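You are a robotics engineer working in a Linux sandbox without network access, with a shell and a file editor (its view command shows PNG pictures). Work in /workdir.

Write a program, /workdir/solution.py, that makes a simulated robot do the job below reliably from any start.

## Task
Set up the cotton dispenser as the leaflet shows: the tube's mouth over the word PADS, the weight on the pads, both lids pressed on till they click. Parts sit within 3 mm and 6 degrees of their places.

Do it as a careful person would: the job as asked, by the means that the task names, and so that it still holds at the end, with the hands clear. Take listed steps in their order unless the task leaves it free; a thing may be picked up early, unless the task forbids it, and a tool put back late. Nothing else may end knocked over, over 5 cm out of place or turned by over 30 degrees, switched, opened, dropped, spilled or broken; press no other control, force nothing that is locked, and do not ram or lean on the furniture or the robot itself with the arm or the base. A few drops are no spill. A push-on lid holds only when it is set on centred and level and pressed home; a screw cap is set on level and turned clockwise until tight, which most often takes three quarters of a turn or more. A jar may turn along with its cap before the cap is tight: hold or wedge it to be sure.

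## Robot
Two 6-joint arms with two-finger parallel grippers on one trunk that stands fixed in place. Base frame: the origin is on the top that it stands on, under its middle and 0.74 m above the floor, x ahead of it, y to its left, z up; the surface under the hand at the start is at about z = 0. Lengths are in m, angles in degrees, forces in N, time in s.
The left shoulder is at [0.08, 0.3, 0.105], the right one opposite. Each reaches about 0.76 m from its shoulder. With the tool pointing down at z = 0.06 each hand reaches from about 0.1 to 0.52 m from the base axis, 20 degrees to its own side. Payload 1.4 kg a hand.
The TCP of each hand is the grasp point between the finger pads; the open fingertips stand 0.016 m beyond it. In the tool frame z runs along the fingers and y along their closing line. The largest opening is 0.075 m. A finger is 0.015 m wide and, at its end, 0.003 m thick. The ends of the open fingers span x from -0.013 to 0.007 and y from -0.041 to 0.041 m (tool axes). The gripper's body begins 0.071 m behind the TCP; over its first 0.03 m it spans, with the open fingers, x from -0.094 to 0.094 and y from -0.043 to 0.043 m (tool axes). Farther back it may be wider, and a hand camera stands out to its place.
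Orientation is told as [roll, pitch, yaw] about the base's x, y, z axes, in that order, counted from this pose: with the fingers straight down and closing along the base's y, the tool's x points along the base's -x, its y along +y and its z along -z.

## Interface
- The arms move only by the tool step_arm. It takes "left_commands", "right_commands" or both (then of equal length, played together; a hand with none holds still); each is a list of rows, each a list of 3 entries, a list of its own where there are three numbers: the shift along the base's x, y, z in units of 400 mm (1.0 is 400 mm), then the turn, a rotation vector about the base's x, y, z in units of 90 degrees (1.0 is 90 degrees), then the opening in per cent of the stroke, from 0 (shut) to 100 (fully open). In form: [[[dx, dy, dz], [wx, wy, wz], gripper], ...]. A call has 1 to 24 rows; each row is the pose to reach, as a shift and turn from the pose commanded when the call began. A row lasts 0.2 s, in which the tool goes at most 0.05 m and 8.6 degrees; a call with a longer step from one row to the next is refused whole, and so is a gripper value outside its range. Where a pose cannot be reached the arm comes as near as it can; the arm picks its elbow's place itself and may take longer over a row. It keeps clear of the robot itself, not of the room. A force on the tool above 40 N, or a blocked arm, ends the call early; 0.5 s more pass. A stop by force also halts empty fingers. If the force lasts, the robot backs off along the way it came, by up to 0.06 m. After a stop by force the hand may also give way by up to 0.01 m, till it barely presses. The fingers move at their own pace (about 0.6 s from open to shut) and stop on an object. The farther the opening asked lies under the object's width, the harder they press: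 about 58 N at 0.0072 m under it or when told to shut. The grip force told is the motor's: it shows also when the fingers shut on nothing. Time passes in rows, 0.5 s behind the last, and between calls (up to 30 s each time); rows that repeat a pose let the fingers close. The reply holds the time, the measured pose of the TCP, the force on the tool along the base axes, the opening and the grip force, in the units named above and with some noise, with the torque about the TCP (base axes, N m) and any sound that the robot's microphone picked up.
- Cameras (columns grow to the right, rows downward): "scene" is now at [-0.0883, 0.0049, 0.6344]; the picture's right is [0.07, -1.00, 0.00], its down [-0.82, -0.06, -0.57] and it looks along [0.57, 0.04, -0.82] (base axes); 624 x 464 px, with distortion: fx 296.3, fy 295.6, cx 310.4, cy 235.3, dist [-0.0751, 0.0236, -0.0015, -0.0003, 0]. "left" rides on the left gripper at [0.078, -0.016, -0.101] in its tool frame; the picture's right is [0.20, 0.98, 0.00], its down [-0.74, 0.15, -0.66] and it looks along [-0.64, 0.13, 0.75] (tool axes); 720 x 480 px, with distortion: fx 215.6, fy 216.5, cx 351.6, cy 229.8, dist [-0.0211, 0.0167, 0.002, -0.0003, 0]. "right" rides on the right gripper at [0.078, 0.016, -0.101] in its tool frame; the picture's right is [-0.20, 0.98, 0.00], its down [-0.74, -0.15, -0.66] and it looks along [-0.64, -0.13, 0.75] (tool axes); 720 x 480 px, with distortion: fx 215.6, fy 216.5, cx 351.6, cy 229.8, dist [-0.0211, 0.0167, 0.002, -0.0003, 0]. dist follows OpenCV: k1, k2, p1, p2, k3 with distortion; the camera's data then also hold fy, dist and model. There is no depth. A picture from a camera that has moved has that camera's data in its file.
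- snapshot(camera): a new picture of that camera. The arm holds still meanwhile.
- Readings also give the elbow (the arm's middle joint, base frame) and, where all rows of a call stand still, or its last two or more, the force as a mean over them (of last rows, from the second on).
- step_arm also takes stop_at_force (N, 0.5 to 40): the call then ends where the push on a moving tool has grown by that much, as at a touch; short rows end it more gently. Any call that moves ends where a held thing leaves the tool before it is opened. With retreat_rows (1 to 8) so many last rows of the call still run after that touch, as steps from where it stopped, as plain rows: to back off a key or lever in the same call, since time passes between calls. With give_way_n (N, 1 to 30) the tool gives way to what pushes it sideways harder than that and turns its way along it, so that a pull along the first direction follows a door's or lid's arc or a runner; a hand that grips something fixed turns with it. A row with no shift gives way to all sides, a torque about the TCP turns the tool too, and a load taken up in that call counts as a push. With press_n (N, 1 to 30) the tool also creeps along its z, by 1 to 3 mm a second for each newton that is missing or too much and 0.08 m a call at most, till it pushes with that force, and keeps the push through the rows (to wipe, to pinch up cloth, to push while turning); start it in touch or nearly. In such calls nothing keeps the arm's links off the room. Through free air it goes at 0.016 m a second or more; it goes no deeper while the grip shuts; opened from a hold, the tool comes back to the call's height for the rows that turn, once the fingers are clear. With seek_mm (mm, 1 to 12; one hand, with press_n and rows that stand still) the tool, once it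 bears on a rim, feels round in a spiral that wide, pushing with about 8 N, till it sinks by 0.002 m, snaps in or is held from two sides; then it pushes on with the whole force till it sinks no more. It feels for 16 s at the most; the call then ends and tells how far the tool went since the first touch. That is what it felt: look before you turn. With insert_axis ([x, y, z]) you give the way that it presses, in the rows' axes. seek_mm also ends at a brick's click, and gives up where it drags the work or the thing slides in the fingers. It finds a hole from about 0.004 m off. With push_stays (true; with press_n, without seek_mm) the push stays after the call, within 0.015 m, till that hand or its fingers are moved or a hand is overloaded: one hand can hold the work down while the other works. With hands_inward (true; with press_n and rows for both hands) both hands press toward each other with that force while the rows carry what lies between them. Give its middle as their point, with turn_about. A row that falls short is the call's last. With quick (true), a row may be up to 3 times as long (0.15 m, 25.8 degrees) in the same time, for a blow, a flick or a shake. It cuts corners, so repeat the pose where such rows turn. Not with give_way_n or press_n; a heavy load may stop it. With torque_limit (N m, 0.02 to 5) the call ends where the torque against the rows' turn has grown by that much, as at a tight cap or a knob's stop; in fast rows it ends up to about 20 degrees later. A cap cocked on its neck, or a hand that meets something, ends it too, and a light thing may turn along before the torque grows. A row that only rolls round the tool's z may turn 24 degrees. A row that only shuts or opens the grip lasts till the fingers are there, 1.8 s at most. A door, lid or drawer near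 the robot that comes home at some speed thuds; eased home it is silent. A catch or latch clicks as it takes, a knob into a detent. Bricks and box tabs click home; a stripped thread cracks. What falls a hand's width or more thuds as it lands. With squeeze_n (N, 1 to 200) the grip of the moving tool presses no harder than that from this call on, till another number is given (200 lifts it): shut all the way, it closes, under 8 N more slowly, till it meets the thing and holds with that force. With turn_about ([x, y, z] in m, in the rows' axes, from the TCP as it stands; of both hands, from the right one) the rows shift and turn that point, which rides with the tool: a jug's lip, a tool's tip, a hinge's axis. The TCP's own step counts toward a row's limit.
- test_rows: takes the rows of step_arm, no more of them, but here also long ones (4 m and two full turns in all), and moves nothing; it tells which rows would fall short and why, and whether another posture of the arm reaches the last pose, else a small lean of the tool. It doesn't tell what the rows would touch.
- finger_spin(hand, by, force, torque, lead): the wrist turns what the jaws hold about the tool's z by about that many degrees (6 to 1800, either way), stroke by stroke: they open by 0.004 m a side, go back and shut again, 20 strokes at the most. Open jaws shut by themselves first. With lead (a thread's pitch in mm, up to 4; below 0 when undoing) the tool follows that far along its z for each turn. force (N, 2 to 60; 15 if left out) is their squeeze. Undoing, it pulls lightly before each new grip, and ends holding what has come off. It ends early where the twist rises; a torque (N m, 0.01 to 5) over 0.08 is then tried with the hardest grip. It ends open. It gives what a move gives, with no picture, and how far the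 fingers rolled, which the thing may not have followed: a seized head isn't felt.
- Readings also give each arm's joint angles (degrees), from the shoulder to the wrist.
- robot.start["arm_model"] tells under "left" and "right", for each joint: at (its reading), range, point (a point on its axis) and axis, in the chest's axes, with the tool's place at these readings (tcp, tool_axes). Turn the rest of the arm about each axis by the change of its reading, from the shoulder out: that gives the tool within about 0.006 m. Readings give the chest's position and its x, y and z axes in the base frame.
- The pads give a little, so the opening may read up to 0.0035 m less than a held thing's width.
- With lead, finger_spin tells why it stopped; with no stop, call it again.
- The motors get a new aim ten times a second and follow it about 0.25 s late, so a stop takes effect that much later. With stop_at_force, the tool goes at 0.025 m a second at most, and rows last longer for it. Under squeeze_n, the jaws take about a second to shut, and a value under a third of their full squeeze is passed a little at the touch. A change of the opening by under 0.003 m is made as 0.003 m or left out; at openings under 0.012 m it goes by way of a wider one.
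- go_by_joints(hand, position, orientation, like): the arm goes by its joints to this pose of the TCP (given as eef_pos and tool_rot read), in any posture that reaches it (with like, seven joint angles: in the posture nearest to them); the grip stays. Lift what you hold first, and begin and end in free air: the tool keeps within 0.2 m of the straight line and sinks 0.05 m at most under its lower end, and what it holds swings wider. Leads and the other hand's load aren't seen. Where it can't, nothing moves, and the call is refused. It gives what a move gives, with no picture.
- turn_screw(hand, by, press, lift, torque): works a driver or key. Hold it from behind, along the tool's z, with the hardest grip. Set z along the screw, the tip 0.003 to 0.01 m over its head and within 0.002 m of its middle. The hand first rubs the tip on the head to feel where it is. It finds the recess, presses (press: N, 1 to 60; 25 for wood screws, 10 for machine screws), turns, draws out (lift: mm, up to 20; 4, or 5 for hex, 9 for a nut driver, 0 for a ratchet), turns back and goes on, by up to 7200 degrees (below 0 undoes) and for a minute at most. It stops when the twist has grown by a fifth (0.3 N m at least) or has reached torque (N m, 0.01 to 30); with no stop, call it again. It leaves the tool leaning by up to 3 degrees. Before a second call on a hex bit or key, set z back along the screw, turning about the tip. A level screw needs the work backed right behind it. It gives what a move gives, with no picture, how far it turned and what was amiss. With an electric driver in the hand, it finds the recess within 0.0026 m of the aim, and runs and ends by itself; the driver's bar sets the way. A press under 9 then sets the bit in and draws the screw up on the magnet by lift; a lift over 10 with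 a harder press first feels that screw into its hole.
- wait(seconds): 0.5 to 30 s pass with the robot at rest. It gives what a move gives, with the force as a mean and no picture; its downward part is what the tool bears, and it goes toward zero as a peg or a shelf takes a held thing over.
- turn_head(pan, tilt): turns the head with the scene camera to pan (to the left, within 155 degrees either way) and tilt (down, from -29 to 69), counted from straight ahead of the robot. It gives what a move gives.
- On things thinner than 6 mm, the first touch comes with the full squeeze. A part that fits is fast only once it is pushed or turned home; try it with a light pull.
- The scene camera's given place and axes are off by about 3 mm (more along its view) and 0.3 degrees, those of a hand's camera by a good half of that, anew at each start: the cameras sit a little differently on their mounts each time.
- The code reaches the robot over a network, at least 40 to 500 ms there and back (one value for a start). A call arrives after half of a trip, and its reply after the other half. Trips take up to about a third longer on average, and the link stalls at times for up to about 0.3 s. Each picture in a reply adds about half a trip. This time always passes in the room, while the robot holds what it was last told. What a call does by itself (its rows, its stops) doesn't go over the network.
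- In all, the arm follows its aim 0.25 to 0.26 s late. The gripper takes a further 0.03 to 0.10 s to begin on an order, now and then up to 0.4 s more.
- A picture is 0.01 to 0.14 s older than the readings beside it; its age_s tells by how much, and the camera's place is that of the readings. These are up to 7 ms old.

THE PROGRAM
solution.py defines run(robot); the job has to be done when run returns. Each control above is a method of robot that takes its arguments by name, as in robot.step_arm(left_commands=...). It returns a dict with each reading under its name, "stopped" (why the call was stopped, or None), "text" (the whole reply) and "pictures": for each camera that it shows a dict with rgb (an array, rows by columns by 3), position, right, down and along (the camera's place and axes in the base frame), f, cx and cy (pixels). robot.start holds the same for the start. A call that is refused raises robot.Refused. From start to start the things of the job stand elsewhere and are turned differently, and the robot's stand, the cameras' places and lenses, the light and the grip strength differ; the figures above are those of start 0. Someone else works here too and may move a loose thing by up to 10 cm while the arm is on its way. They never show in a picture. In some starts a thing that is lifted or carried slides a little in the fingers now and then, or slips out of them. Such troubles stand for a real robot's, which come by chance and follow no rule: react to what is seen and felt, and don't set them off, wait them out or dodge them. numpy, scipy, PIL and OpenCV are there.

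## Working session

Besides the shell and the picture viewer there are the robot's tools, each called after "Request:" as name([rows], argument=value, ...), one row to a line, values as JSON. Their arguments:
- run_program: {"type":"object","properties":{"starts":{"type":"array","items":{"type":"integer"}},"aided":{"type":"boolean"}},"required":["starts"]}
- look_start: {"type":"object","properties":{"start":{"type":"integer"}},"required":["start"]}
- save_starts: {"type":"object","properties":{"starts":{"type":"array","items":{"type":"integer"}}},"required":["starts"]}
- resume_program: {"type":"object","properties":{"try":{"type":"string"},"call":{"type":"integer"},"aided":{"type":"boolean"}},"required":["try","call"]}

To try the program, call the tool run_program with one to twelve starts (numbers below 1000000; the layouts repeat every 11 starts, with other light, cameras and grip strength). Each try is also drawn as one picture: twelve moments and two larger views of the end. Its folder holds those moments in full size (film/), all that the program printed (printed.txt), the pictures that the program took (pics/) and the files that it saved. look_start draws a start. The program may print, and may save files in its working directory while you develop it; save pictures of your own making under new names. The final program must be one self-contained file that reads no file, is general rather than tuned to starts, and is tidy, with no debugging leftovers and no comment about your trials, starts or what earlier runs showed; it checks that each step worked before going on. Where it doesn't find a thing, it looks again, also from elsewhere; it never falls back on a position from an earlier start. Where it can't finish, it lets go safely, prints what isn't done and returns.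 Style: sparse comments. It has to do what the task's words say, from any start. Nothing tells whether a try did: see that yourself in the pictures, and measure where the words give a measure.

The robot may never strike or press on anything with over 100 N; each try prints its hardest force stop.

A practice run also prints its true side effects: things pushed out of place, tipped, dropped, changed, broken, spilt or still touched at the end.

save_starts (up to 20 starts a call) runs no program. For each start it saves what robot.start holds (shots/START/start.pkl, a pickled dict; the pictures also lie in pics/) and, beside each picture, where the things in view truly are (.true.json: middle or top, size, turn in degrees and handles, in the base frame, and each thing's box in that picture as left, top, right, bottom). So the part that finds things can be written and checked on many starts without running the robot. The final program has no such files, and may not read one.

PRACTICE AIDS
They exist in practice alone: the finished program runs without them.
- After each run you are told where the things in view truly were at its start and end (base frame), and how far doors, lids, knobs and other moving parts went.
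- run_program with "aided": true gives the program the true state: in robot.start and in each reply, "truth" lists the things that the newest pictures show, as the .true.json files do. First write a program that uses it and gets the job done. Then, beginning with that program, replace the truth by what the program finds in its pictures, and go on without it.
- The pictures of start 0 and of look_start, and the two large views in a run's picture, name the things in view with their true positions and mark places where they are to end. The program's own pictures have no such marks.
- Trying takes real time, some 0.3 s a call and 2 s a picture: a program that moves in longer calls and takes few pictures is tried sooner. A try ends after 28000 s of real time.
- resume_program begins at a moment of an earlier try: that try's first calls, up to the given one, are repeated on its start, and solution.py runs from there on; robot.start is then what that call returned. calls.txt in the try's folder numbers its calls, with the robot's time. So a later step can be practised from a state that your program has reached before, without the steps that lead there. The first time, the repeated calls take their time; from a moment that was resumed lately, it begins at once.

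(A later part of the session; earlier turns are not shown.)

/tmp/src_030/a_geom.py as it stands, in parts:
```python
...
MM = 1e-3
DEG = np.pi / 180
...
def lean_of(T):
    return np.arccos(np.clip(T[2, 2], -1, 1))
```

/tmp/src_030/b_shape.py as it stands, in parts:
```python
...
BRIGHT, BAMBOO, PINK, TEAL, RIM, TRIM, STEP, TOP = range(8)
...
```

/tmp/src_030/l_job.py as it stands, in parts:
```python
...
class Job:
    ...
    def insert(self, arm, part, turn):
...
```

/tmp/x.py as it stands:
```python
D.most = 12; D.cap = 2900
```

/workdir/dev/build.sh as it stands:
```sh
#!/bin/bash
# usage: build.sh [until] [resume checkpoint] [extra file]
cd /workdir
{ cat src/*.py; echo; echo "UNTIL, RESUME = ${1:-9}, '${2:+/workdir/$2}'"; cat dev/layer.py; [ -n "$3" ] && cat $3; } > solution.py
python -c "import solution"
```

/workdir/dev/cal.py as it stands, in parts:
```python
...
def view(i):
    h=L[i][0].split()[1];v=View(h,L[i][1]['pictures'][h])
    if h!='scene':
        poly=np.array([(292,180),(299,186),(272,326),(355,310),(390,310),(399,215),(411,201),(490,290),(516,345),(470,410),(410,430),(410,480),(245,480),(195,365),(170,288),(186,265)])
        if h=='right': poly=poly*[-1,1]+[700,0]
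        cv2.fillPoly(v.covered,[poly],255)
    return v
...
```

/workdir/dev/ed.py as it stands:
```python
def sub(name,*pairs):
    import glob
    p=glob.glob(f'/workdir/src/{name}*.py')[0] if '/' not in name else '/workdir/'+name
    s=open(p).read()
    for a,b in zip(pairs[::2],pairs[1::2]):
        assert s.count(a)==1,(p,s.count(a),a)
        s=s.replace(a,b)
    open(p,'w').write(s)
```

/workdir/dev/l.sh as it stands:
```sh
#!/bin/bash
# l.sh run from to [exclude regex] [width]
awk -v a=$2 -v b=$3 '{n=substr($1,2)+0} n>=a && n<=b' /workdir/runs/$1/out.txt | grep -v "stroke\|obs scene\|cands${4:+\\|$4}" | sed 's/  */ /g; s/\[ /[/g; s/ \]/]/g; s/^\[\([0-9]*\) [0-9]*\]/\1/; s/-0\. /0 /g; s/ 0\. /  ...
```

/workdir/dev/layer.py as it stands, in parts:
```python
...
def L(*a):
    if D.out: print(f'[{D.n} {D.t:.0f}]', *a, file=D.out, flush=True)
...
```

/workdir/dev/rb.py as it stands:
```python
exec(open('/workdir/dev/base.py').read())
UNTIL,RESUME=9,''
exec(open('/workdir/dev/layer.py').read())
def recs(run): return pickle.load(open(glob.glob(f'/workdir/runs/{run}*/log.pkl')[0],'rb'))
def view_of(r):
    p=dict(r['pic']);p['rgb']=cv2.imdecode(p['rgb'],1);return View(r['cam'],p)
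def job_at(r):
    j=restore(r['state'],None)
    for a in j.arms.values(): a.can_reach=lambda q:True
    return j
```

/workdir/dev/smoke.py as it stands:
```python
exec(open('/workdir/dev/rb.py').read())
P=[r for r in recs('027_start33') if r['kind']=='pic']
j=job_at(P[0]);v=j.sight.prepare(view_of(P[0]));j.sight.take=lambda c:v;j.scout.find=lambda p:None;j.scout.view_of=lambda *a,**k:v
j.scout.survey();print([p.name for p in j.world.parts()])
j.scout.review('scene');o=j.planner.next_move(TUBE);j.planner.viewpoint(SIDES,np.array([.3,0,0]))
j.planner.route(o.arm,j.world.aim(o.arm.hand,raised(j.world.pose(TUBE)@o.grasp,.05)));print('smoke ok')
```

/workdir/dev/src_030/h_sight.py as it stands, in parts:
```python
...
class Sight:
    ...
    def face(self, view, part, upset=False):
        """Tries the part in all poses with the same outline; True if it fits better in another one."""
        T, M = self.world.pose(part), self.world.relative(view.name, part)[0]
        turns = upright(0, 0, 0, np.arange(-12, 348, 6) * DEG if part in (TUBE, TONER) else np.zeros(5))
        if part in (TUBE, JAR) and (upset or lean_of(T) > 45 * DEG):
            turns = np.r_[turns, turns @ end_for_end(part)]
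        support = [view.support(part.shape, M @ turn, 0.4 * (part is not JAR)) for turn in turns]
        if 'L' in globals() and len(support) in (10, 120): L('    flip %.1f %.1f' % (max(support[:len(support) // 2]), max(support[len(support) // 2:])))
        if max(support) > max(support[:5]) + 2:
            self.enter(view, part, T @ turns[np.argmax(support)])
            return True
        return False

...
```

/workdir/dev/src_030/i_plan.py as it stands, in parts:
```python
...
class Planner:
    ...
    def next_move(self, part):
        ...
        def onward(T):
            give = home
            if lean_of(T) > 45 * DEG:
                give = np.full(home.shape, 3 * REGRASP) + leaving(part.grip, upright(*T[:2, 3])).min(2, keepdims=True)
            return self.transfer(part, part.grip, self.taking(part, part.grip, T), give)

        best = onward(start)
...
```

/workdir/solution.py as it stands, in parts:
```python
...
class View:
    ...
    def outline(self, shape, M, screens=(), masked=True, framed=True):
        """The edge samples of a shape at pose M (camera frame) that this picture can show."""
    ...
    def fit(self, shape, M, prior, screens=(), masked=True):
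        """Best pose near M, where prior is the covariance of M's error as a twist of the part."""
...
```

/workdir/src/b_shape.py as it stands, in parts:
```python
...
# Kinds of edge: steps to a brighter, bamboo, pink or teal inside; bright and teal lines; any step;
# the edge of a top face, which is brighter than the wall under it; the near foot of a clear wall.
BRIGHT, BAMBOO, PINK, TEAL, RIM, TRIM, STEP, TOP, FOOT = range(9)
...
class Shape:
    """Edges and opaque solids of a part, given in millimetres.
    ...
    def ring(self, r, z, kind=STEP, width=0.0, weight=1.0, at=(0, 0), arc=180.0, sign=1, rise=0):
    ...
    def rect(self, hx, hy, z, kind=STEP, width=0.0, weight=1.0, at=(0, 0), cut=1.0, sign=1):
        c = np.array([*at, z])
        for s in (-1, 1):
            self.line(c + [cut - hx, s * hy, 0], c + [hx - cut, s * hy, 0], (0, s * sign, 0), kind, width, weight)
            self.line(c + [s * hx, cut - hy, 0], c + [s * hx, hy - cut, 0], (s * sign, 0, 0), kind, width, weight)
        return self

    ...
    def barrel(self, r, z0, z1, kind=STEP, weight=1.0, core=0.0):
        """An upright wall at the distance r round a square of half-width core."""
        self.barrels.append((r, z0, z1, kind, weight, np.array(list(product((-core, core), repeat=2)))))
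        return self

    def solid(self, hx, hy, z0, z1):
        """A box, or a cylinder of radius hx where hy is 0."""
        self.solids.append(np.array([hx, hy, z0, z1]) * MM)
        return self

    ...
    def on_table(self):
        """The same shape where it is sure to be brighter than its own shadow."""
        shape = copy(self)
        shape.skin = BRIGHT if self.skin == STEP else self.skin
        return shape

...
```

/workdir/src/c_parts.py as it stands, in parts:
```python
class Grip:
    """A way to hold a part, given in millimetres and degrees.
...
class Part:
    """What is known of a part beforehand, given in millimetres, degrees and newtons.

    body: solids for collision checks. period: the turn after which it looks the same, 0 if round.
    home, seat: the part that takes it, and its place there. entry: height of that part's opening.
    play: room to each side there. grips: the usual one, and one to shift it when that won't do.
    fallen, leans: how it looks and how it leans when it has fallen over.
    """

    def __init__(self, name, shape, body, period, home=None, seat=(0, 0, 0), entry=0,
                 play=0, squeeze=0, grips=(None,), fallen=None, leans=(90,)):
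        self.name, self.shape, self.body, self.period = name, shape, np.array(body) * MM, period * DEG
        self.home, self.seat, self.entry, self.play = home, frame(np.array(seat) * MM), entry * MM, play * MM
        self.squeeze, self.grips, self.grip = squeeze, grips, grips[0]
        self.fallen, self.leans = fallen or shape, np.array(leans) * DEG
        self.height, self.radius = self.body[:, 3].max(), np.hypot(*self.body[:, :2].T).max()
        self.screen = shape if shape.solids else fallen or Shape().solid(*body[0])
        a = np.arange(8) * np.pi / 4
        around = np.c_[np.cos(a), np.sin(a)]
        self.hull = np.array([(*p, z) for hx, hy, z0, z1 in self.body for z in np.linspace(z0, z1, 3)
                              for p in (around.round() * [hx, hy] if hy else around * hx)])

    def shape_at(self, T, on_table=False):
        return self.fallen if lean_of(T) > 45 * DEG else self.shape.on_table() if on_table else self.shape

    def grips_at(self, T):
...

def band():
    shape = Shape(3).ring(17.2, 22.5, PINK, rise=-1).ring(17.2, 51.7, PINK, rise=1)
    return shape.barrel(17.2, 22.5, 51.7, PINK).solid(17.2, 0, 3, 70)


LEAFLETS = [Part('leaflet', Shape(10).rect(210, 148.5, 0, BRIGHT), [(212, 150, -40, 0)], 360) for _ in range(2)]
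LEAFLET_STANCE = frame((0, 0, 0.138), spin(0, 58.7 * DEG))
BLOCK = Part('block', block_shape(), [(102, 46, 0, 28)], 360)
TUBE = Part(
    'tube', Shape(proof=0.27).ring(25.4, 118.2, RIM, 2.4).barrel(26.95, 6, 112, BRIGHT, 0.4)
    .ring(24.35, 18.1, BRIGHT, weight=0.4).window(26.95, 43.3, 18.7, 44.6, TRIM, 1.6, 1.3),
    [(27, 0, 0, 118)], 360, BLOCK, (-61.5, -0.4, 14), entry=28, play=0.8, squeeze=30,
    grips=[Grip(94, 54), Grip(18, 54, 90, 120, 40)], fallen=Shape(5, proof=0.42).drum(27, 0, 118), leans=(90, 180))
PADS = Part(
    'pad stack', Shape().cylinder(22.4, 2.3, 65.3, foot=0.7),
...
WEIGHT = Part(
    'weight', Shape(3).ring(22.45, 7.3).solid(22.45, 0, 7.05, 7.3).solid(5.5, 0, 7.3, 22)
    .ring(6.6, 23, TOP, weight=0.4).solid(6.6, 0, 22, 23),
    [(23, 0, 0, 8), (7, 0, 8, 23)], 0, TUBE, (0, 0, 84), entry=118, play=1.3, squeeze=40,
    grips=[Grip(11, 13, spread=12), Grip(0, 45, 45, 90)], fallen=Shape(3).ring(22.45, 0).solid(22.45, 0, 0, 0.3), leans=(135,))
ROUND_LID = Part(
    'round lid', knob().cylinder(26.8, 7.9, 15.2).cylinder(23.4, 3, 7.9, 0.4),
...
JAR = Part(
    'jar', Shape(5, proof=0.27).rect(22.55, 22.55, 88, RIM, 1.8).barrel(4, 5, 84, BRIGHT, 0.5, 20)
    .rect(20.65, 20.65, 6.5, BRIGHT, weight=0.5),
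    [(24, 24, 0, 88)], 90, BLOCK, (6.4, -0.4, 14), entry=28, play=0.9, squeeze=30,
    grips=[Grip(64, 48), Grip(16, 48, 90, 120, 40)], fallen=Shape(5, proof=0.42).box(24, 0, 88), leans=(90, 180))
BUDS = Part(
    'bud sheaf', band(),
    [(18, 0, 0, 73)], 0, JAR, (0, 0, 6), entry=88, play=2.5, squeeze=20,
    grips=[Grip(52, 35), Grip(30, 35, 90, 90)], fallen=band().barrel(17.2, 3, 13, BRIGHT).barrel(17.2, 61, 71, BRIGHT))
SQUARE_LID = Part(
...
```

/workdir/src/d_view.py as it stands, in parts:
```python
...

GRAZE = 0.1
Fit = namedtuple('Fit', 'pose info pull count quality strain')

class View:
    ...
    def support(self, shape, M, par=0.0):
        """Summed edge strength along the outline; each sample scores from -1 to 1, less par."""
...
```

```bash
cd /workdir && python - <<'EOF'
import sys; sys.path.insert(0,'dev')
from ed import sub
sub('d_', "GRAZE = 0.1\n", "", "-GRAZE", "-0.17")
sub('b_', "the near foot of a clear wall.", "the near foot of a wall.")
sub('c_', """    fallen, leans: how it looks and how it leans when it has fallen over.
""", """    shape, aloft, fallen: how it looks on the table, off it, and fallen over by one of the leans.
""", "grips=(None,), fallen=None, leans=(90,)):", "grips=(None,), aloft=None, fallen=None, leans=(90,)):",
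"self.fallen, self.leans = fallen or shape, np.array(leans) * DEG", "self.aloft, self.fallen, self.leans = aloft or shape, fallen or shape, np.array(leans) * DEG",
"""        return self.fallen if lean_of(T) > 45 * DEG else self.shape.on_table() if on_table else self.shape
""", """        if lean_of(T) > 45 * DEG:
            return self.fallen
        return self.shape.on_table() if on_table else self.aloft if T[2, 3] > 8 * MM else self.shape
""", """def band():
    shape = Shape(3).ring(17.2, 22.5, PINK, rise=-1).ring(17.2, 51.7, PINK, rise=1)
    return shape.barrel(17.2, 22.5, 51.7, PINK).solid(17.2, 0, 3, 70)
""", """def band():
    shape = Shape(3).ring(17, 22.5, PINK, rise=-1).ring(17, 51.7, PINK, rise=1)
    return shape.barrel(17, 22.5, 51.7, PINK).solid(17, 0, 3, 70)


def disc(top):
    shape = Shape(3).ring(22.45, top).solid(22.45, 0, top - 0.25, top).solid(5.5, 0, top, 22)
    return shape.ring(6.6, 23, TOP, weight=0.4).solid(6.6, 0, 22, 23)


def beaker(walls):
    shape = Shape(5, BRIGHT, 0.27).rect(22.55, 22.55, 88, RIM, 1.8).rect(20.55, 20.55, 6.5, weight=0.5)
    return shape.barrel(4, 5, 84, weight=walls, core=20)
""", """    'weight', Shape(3).ring(22.45, 7.3).solid(22.45, 0, 7.05, 7.3).solid(5.5, 0, 7.3, 22)
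    .ring(6.6, 23, TOP, weight=0.4).solid(6.6, 0, 22, 23),
    [(23, 0, 0, 8), (7, 0, 8, 23)], 0, TUBE, (0, 0, 84), entry=118, play=1.3, squeeze=40,
    grips=[Grip(11, 13, spread=12), Grip(0, 45, 45, 90)], fallen=Shape(3).ring(22.45, 0).solid(22.45, 0, 0, 0.3), leans=(135,))
""", """    'weight', disc(7.3),
    [(23, 0, 0, 8), (7, 0, 8, 23)], 0, TUBE, (0, 0, 84), entry=118, play=1.3, squeeze=40,
    grips=[Grip(11, 13, spread=12), Grip(0, 45, 45, 90)], aloft=disc(6.6).ring(22.45, 1, FOOT),
    fallen=Shape(3).ring(22.45, 0).solid(22.45, 0, 0, 0.3), leans=(135,))
""", """    'jar', Shape(5, proof=0.27).rect(22.55, 22.55, 88, RIM, 1.8).barrel(4, 5, 84, BRIGHT, 0.5, 20)
    .rect(20.65, 20.65, 6.5, BRIGHT, weight=0.5),
""", """    'jar', beaker(0.5),
""", """Grip(16, 48, 90, 120, 40)], fallen=Shape(5, proof=0.42)""", """Grip(16, 48, 90, 120, 40)],
    aloft=beaker(0.3).barrel(1.5, 8, 84, weight=0.3, core=19.8).rect(23.4, 23.4, 1.2, FOOT, cut=4),
    fallen=Shape(5, proof=0.42)""", "band().barrel(17.2, 3, 13, BRIGHT).barrel(17.2, 61, 71, BRIGHT)", "band().barrel(17, 3, 13, BRIGHT).barrel(17, 61, 71, BRIGHT)")
sub('h_', """        if 'L' in globals() and len(support) in (10, 120): L('    flip %.1f %.1f' % (max(support[:len(support) // 2]), max(support[len(support) // 2:])))
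""", "")
EOF
export OMP_NUM_THREADS=1 OPENBLAS_NUM_THREADS=1; python dev/h3.py "bench('jar',2.2);bench('weight',2)" & python dev/o6.py 300 6 020_21:22:bud 020_21:287:bud 021_24:17:bud 021_24:135:bud 027_34:32:bud 030_43:268:bud 030_41:227:jar; wait; dev/l.sh 030_start43 262 272 "follow\|stroke" 170;  dev/l.sh 030_start41 220 232 "follow\|stroke" 170
```

```text
027_start37 533 slant 54 far [3.1 4.  4.4 4.4] side [0.1 0.6 0.7 0.8] z [-2.6 -1.9 -2.1 -2.8] yaw [-1.2 -1.3 -1.1 -0.9] q [0.44 0.46 0.43 0.42]
027_start37 661 slant 54 far [2.6 2.1 2.6 2.8] side [0.8 0.2 0.1 0.2] z [-1.7 -1.7 -1.7 -1.4] yaw [-0.6 -0.2 -0.3 -0.4] q [0.45 0.44 0.46 0.45]
jar {} 39 xy rms 1.22 max 4.44 | z rms 0.87 max 2.83 | yaw rms 0.69 max 1.46 | q mean 0.54 min 0.43 | unseen 0 false 0
     median far,side,z,yaw [ 0.51  0.27 -0.56 -0.43] mad [0.58 0.36 0.42 0.32]
weight {} 32 xy rms 0.74 max 1.56 | z rms 0.58 max 1.94 | yaw rms 0.00 max 0.00 | q mean 0.66 min 0.56 | unseen 0 false 0
     median far,side,z,yaw [0.14 0.07 0.04 0.  ] mad [0.53 0.42 0.48 0.  ]
262 obs right block True q0.53 s3 n136 d [1.2 0 -0.2 0 -0.3 -0.1] err [2.6 -2.1 -0.1] -0.3
262 obs right jar True q0.51 s1 n52 d [-0.1 0 0.2 0.1 0.1 0.1] err [1.6 -2. 0.2] 0.1
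262 obs right bud sheaf True q0.55 s0 n50 q0.55 s0 n50 d [-0.1 0 0 0 0.1 -0.] err [2.6 -1.3 -0.6] 0.0
264 trim [1.27 0.37 -0.01 0.2 -0.29 0.08] -> [0.39 0.09 -0.24 0.29 0.02 0.07]
265 obs right block True q0.45 s15 n152 d [-0.9 0.3 0.1 0 0 0.] err [2.6 -2.1 -0.1] -0.3
265 obs right jar True q0.49 s1 n52 d [-0.2 0.1 0 0 0 -0.] err [1.6 -2. 0.2] 1.1
265 obs right bud sheaf True q0.49 s0 n50 q0.51 s0 n50 d [0 0.1 0 0 0.1 -0.] err [2.9 -0.4 -1.3] 0.0
265 trim [-0.13 0.56 0 0.39 0.04 0.13] -> [-0.13 0.56 0 0.39 0.04 0.13]
266 grip (0.043000000000000003,) width 42.6 0.0
268 obs right block None q0.40 s0 n127 q0.40 s0 n127 d [0. 0 0. 0 0. 0.] err [2.6 -2.1 -0.1] -0.3
268 obs right jar True q0.57 s1 n66 d [-0.6 0.2 -0.1 0 0.1 -0.1] err [1.6 -2. 0.2] 1.0
268 obs right bud sheaf False q0.28 s1 n50 q0.33 s0 n50 d [0. 0 0. 0 0. 0.] err [2.6 -1. 0.7] -0.0
268 == true in block [7. -0.6 42.] yaw 0.0 est in home [0. 0 6. 0 0. -45.09]
268 == step square lid real 846s
269 == pick square lid real 849s
270 grip (0.04,) width 39.6 0.0
220 grip (0.07200000000000001,) width 72.0 0.2
225 obs right block None d [0. 0 0. 0 0. 0.] err [3.6 1. -0.2] -0.2
225 obs right jar True q0.37 s3 n100 q0.37 s1 n100 d [1. -1.2 0.9 0.2 -0.1 -0.4] err [4.6 0.1 -0.2] -0.9
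227 obs right block None d [0. 0 0. 0 0. 0.] err [3.7 0.9 -0.2] -0.2
227 obs right jar None q0.19 s1 n96 q0.20 s1 n94 d [0. 0 0. 0 0. 0.] err [4.6 0.1 -0.2] -0.9
227 trim [-1.27 -0.37 -7.29 0.38 -0.79 -0.12] -> [-1.27 -0.37 -7.29 0.38 -0.79 -0.12]
228 bow 1.05 push 0 moved [0.06 0.97 -0.05 0.03 -0.06 -0.05] F [-3.4 -2.8 -3.4]
228 lower rest [1.2 0.66 0.09 -0.4 0.77 0.11]
230 grip (0, 30) width 47.6 29.8
231 == insert jar real 781s
```

View /workdir/v/a.png

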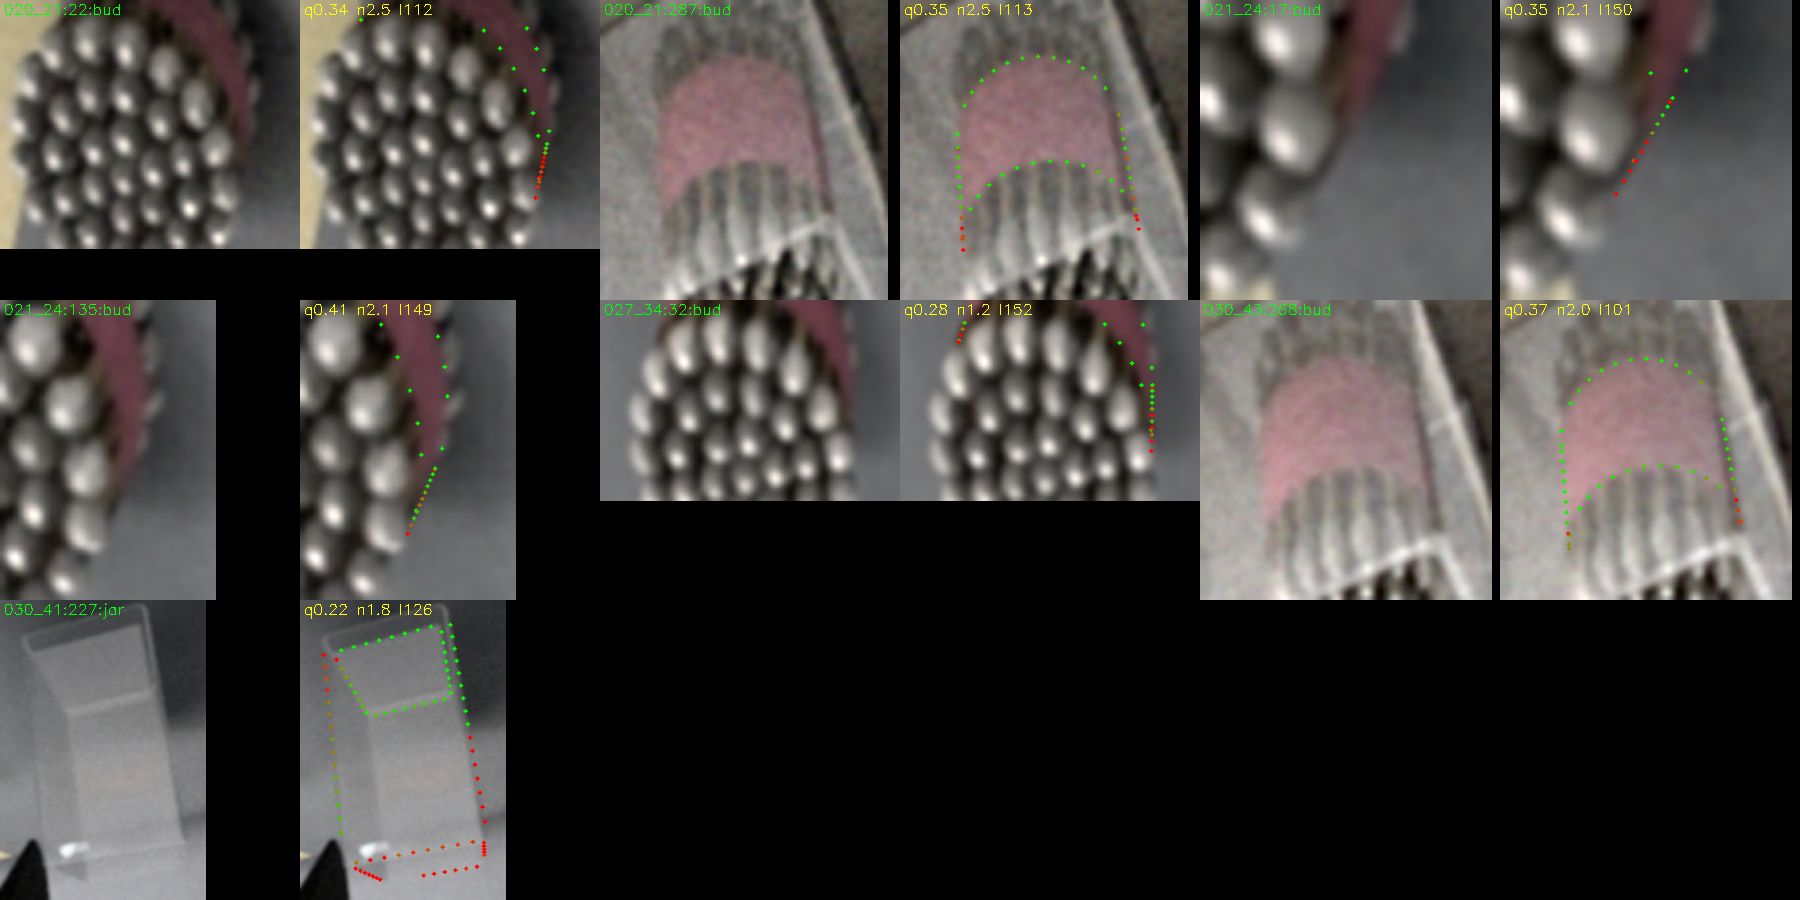

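```bash
cd /workdir && python - <<'EOF'
import sys; sys.path.insert(0,'dev')
from ed import sub
sub('h_', """        if not fit or fit.quality < 0.7 * proof or fit.strain > 40:
            return False
""", """        if not fit or fit.quality < 0.7 * proof or fit.strain > 40:
            return False if len(view.outline(shape, M, screens)) > 24 else None
""")
EOF
dev/build.sh && python dev/smoke.py | tail -5; cat src/*.py | sed -e :a -e '/^\n*$/{$d;N;ba' -e '}' > solution.py; python -c "import solution"; wc -l solution.py; awk 'length>125' solution.py | wc -l; grep -n "globals" solution.py
```

```text
['leaflet', 'leaflet', 'block', 'toner', 'bud sheaf', 'round lid', 'square lid', 'pad stack', 'tube', 'weight']
smoke ok
1827 solution.py
0
```

Request:
run_program(starts=[52,53,54])

```text
start 52: the program ran to its end; ended at 631 s after 347 calls; force stops 0; side effects: none; picture: runs/031_start52/film.png
truly, at the start (base frame, m): dispenser block middle [0.297, 0.122, 0.014], turned -59.0 degrees; pad tube middle [0.36, 0.294, 0.059], turned -78.0 degrees; cotton pad stack middle [0.325, 0.404, 0.033], turned -63.0 degrees; steel weight middle [0.256, 0.283, 0.012], turned -93.0 degrees; square bud jar middle [0.472, -0.101, 0.044], turned -97.0 degrees; cotton bud sheaf middle [0.314, -0.282, 0.037], turned -113.0 degrees; toner bottle middle [0.454, -0.233, 0.053], turned -85.0 degrees; round bamboo lid middle [0.166, 0.307, 0.014], turned -82.0 degrees; square bamboo lid middle [0.333, -0.173, 0.014], turned -52.0 degrees; wipe drawer middle [0.445, -0.372, 0.015], turned -89.0 degrees; wipe drawer middle [0.29, -0.37, 0.015], turned -92.0 degrees; dispenser leaflet middle [0.556, 0.182, 0.133], turned -89.0 degrees; wipe drawer middle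 [0.285, -0.46, 0.015], turned -88.0 degrees; green unit frame middle [0.388, -0.555, 0.059], turned -90.0 degrees; drawer unit leaflet middle [0.599, -0.645, 0.133], turned -90.0 degrees
truly, at the end (base frame, m): dispenser block middle [0.297, 0.122, 0.014], turned -59.0 degrees; pad tube middle [0.266, 0.176, 0.073], turned -59.0 degrees; cotton pad stack middle [0.266, 0.176, 0.065], turned -99.0 degrees; steel weight middle [0.266, 0.177, 0.109], turned -123.0 degrees; square bud jar middle [0.3, 0.118, 0.058], turned 31.0 degrees; cotton bud sheaf middle [0.299, 0.118, 0.056], turned -26.0 degrees; toner bottle middle [0.331, 0.065, 0.067], turned -61.0 degrees; round bamboo lid middle [0.266, 0.176, 0.139], turned -156.0 degrees; square bamboo lid middle [0.3, 0.118, 0.109], turned -59.0 degrees

start 53: the program ran to its end; ended at 636 s after 323 calls; force stops 0; side effects: none; picture: runs/031_start53/film.png
truly, at the start (base frame, m): dispenser block middle [0.39, 0.106, 0.014], turned -81.0 degrees; pad tube middle [0.458, 0.313, 0.059], turned -52.0 degrees; cotton pad stack middle [0.269, 0.415, 0.033], turned -114.0 degrees; steel weight middle [0.206, 0.197, 0.012], turned -128.0 degrees; square bud jar middle [0.424, -0.131, 0.044], turned -115.0 degrees; cotton bud sheaf middle [0.198, -0.226, 0.037], turned -75.0 degrees; toner bottle middle [0.448, -0.254, 0.053], turned -84.0 degrees; round bamboo lid middle [0.162, 0.31, 0.014], turned -76.0 degrees; square bamboo lid middle [0.255, -0.121, 0.014], turned -101.0 degrees; wipe drawer middle [0.445, -0.372, 0.015], turned -89.0 degrees; wipe drawer middle [0.29, -0.37, 0.015], turned -92.0 degrees; wipe drawer middle [0.285, -0.46, 0.015], turned -88.0 degrees;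 green unit frame middle [0.388, -0.555, 0.059], turned -90.0 degrees; dispenser leaflet middle [0.594, 0.025, 0.133], turned -88.0 degrees; drawer unit leaflet middle [0.599, -0.645, 0.133], turned -90.0 degrees
truly, at the end (base frame, m): dispenser block middle [0.39, 0.106, 0.014], turned -81.0 degrees; pad tube middle [0.38, 0.167, 0.073], turned -82.0 degrees; cotton pad stack middle [0.381, 0.166, 0.065], turned 134.0 degrees; steel weight middle [0.379, 0.167, 0.109], turned -134.0 degrees; square bud jar middle [0.391, 0.099, 0.058], turned -81.0 degrees; cotton bud sheaf middle [0.391, 0.099, 0.056], turned 2.0 degrees; toner bottle middle [0.4, 0.04, 0.067], turned -83.0 degrees; round bamboo lid middle [0.38, 0.167, 0.139], turned -150.0 degrees; square bamboo lid middle [0.391, 0.099, 0.109], turned 10.0 degrees

start 54: the program ran to its end; ended at 546 s after 321 calls; force stops 0; side effects: none; picture: runs/031_start54/film.png
truly, at the start (base frame, m): dispenser block middle [0.282, 0.125, 0.014], turned -93.0 degrees; pad tube middle [0.407, 0.309, 0.059], turned -85.0 degrees; cotton pad stack middle [0.415, 0.411, 0.033], turned -81.0 degrees; steel weight middle [0.205, 0.303, 0.012], turned -117.0 degrees; square bud jar middle [0.344, -0.14, 0.044], turned -95.0 degrees; cotton bud sheaf middle [0.145, -0.234, 0.037], turned -104.0 degrees; toner bottle middle [0.359, -0.217, 0.053], turned -65.0 degrees; round bamboo lid middle [0.217, 0.417, 0.014], turned -52.0 degrees; square bamboo lid middle [0.199, -0.135, 0.014], turned -54.0 degrees; wipe drawer middle [0.395, -0.322, 0.015], turned -89.0 degrees; wipe drawer middle [0.24, -0.32, 0.015], turned -92.0 degrees; wipe drawer middle [0.235, -0.41, 0.015], turned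 -88.0 degrees; green unit frame middle [0.338, -0.505, 0.059], turned -90.0 degrees; dispenser leaflet middle [0.525, 0.03, 0.133], turned -97.0 degrees; drawer unit leaflet middle [0.549, -0.595, 0.133], turned -90.0 degrees
truly, at the end (base frame, m): dispenser block middle [0.282, 0.125, 0.014], turned -93.0 degrees; pad tube middle [0.286, 0.188, 0.073], turned -94.0 degrees; cotton pad stack middle [0.286, 0.187, 0.065], turned -130.0 degrees; steel weight middle [0.285, 0.188, 0.109], turned 173.0 degrees; square bud jar middle [0.281, 0.119, 0.058], turned -3.0 degrees; cotton bud sheaf middle [0.281, 0.12, 0.056], turned -14.0 degrees; toner bottle middle [0.278, 0.059, 0.067], turned -94.0 degrees; round bamboo lid middle [0.286, 0.188, 0.139], turned -138.0 degrees; square bamboo lid middle [0.281, 0.119, 0.109], turned -3.0 degrees
```

```bash
cd /workdir && cp solution.py dev/baseline_031.py && rm -rf dev/src_031 && cp -r src dev/src_031; for s in 52 53 54; do echo "-- $s"; cat runs/031_start$s/printed.txt; done; cat dev/x2.py; df -h . | tail -1
```

```text
-- 52
-- 53
-- 54

# ---- practice drops (dev only)
class X: rng = None; todo = None; armed = None; collect = False; share = 1.0; only = None
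def x_init(job):
    if X.rng is None:
        X.rng = np.random.default_rng(int(np.asarray(job.robot.start['pictures']['scene']['rgb']).sum()) % 100003 if 'scene' in job.robot.start.get('pictures', {}) else 1)
        X.todo = [p for p in STEPS if X.rng.random() < (0.5 if p in (TUBE, JAR) and X.collect else X.share) and (not X.only or p in X.only)]
        L('drops planned', [p.name for p in X.todo])
@hook(Hands, 'travel')
def _(go, s, arm, T):
    x_init(D.job); part = arm.load()
    if part not in X.todo: return go()
    X.todo.remove(part); s.park(but=arm)
    path = s.planner.route(arm, s.world.aim(arm.hand, T))
    k = max(1, int(len(path) * X.rng.uniform(0.3, 0.97)))
    orig = arm.rows
    def rows(poses):
        r = orig(poses)
        for row in r[arm.hand + '_commands'][-7:]: row[2] = min(100., 100 * (arm.hold.width + 0.008) / STROKE)
        return r
    if k > 12: arm.follow(path[:k - 12], 0.025)
    arm.rows = rows
    try: arm.follow(path[max(k - 12, 0):k], 0.025)
    except Trouble as t: L('drop trouble', t)
    del arm.rows
    L('!! DROPPED', part.name, 'from', (s.world.pose(part)[:3, 3] / MM).round())
    for _ in range(2): arm.play([arm.command] * 2)
    raise Trouble('practice drop')
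/dev/vda        252G  7.7G   74G  10% /
```

View /workdir/runs/031_start53/film.png

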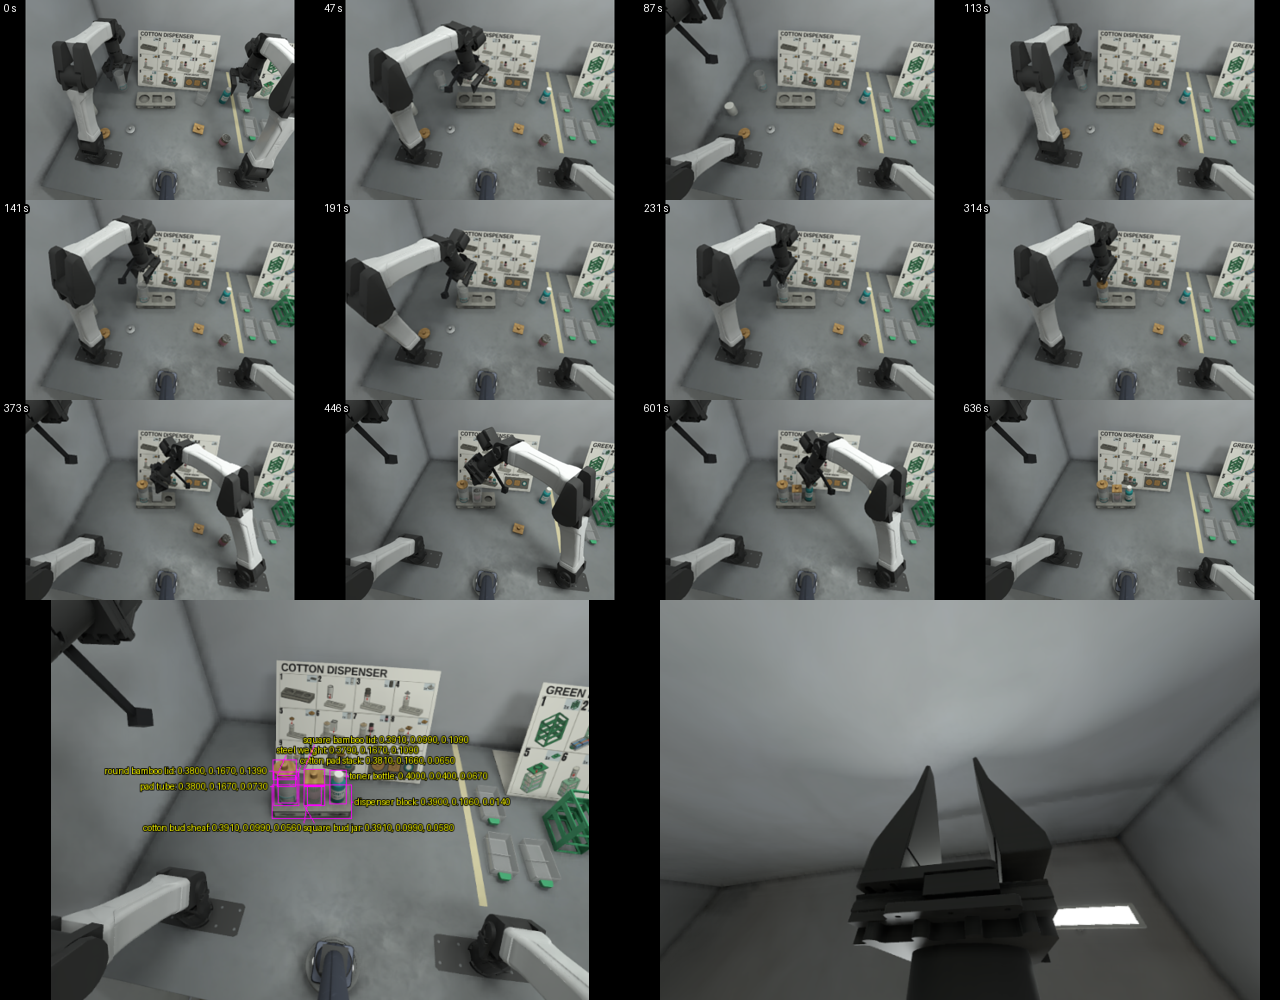

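```bash
cd /workdir && echo "D.most = 12; D.cap = 3300" > /tmp/x.py && dev/build.sh 9 "" /tmp/x.py && cat > dev/ov.sh <<'EOF'
#!/bin/bash
# overview of a batch
cd /workdir
for d in runs/$1_*; do echo "-- $d $(tail -1 $d/out.txt)"; grep "TROUBLE step\|!! moved\|!! DROP\|Traceback\|CAP\|!! step_arm\|!! go" $d/out.txt | grep -v "heard: snap'\]" | cut -c1-${2:-150}; done
EOF
chmod +x dev/ov.sh
```

```text
(no output)
```

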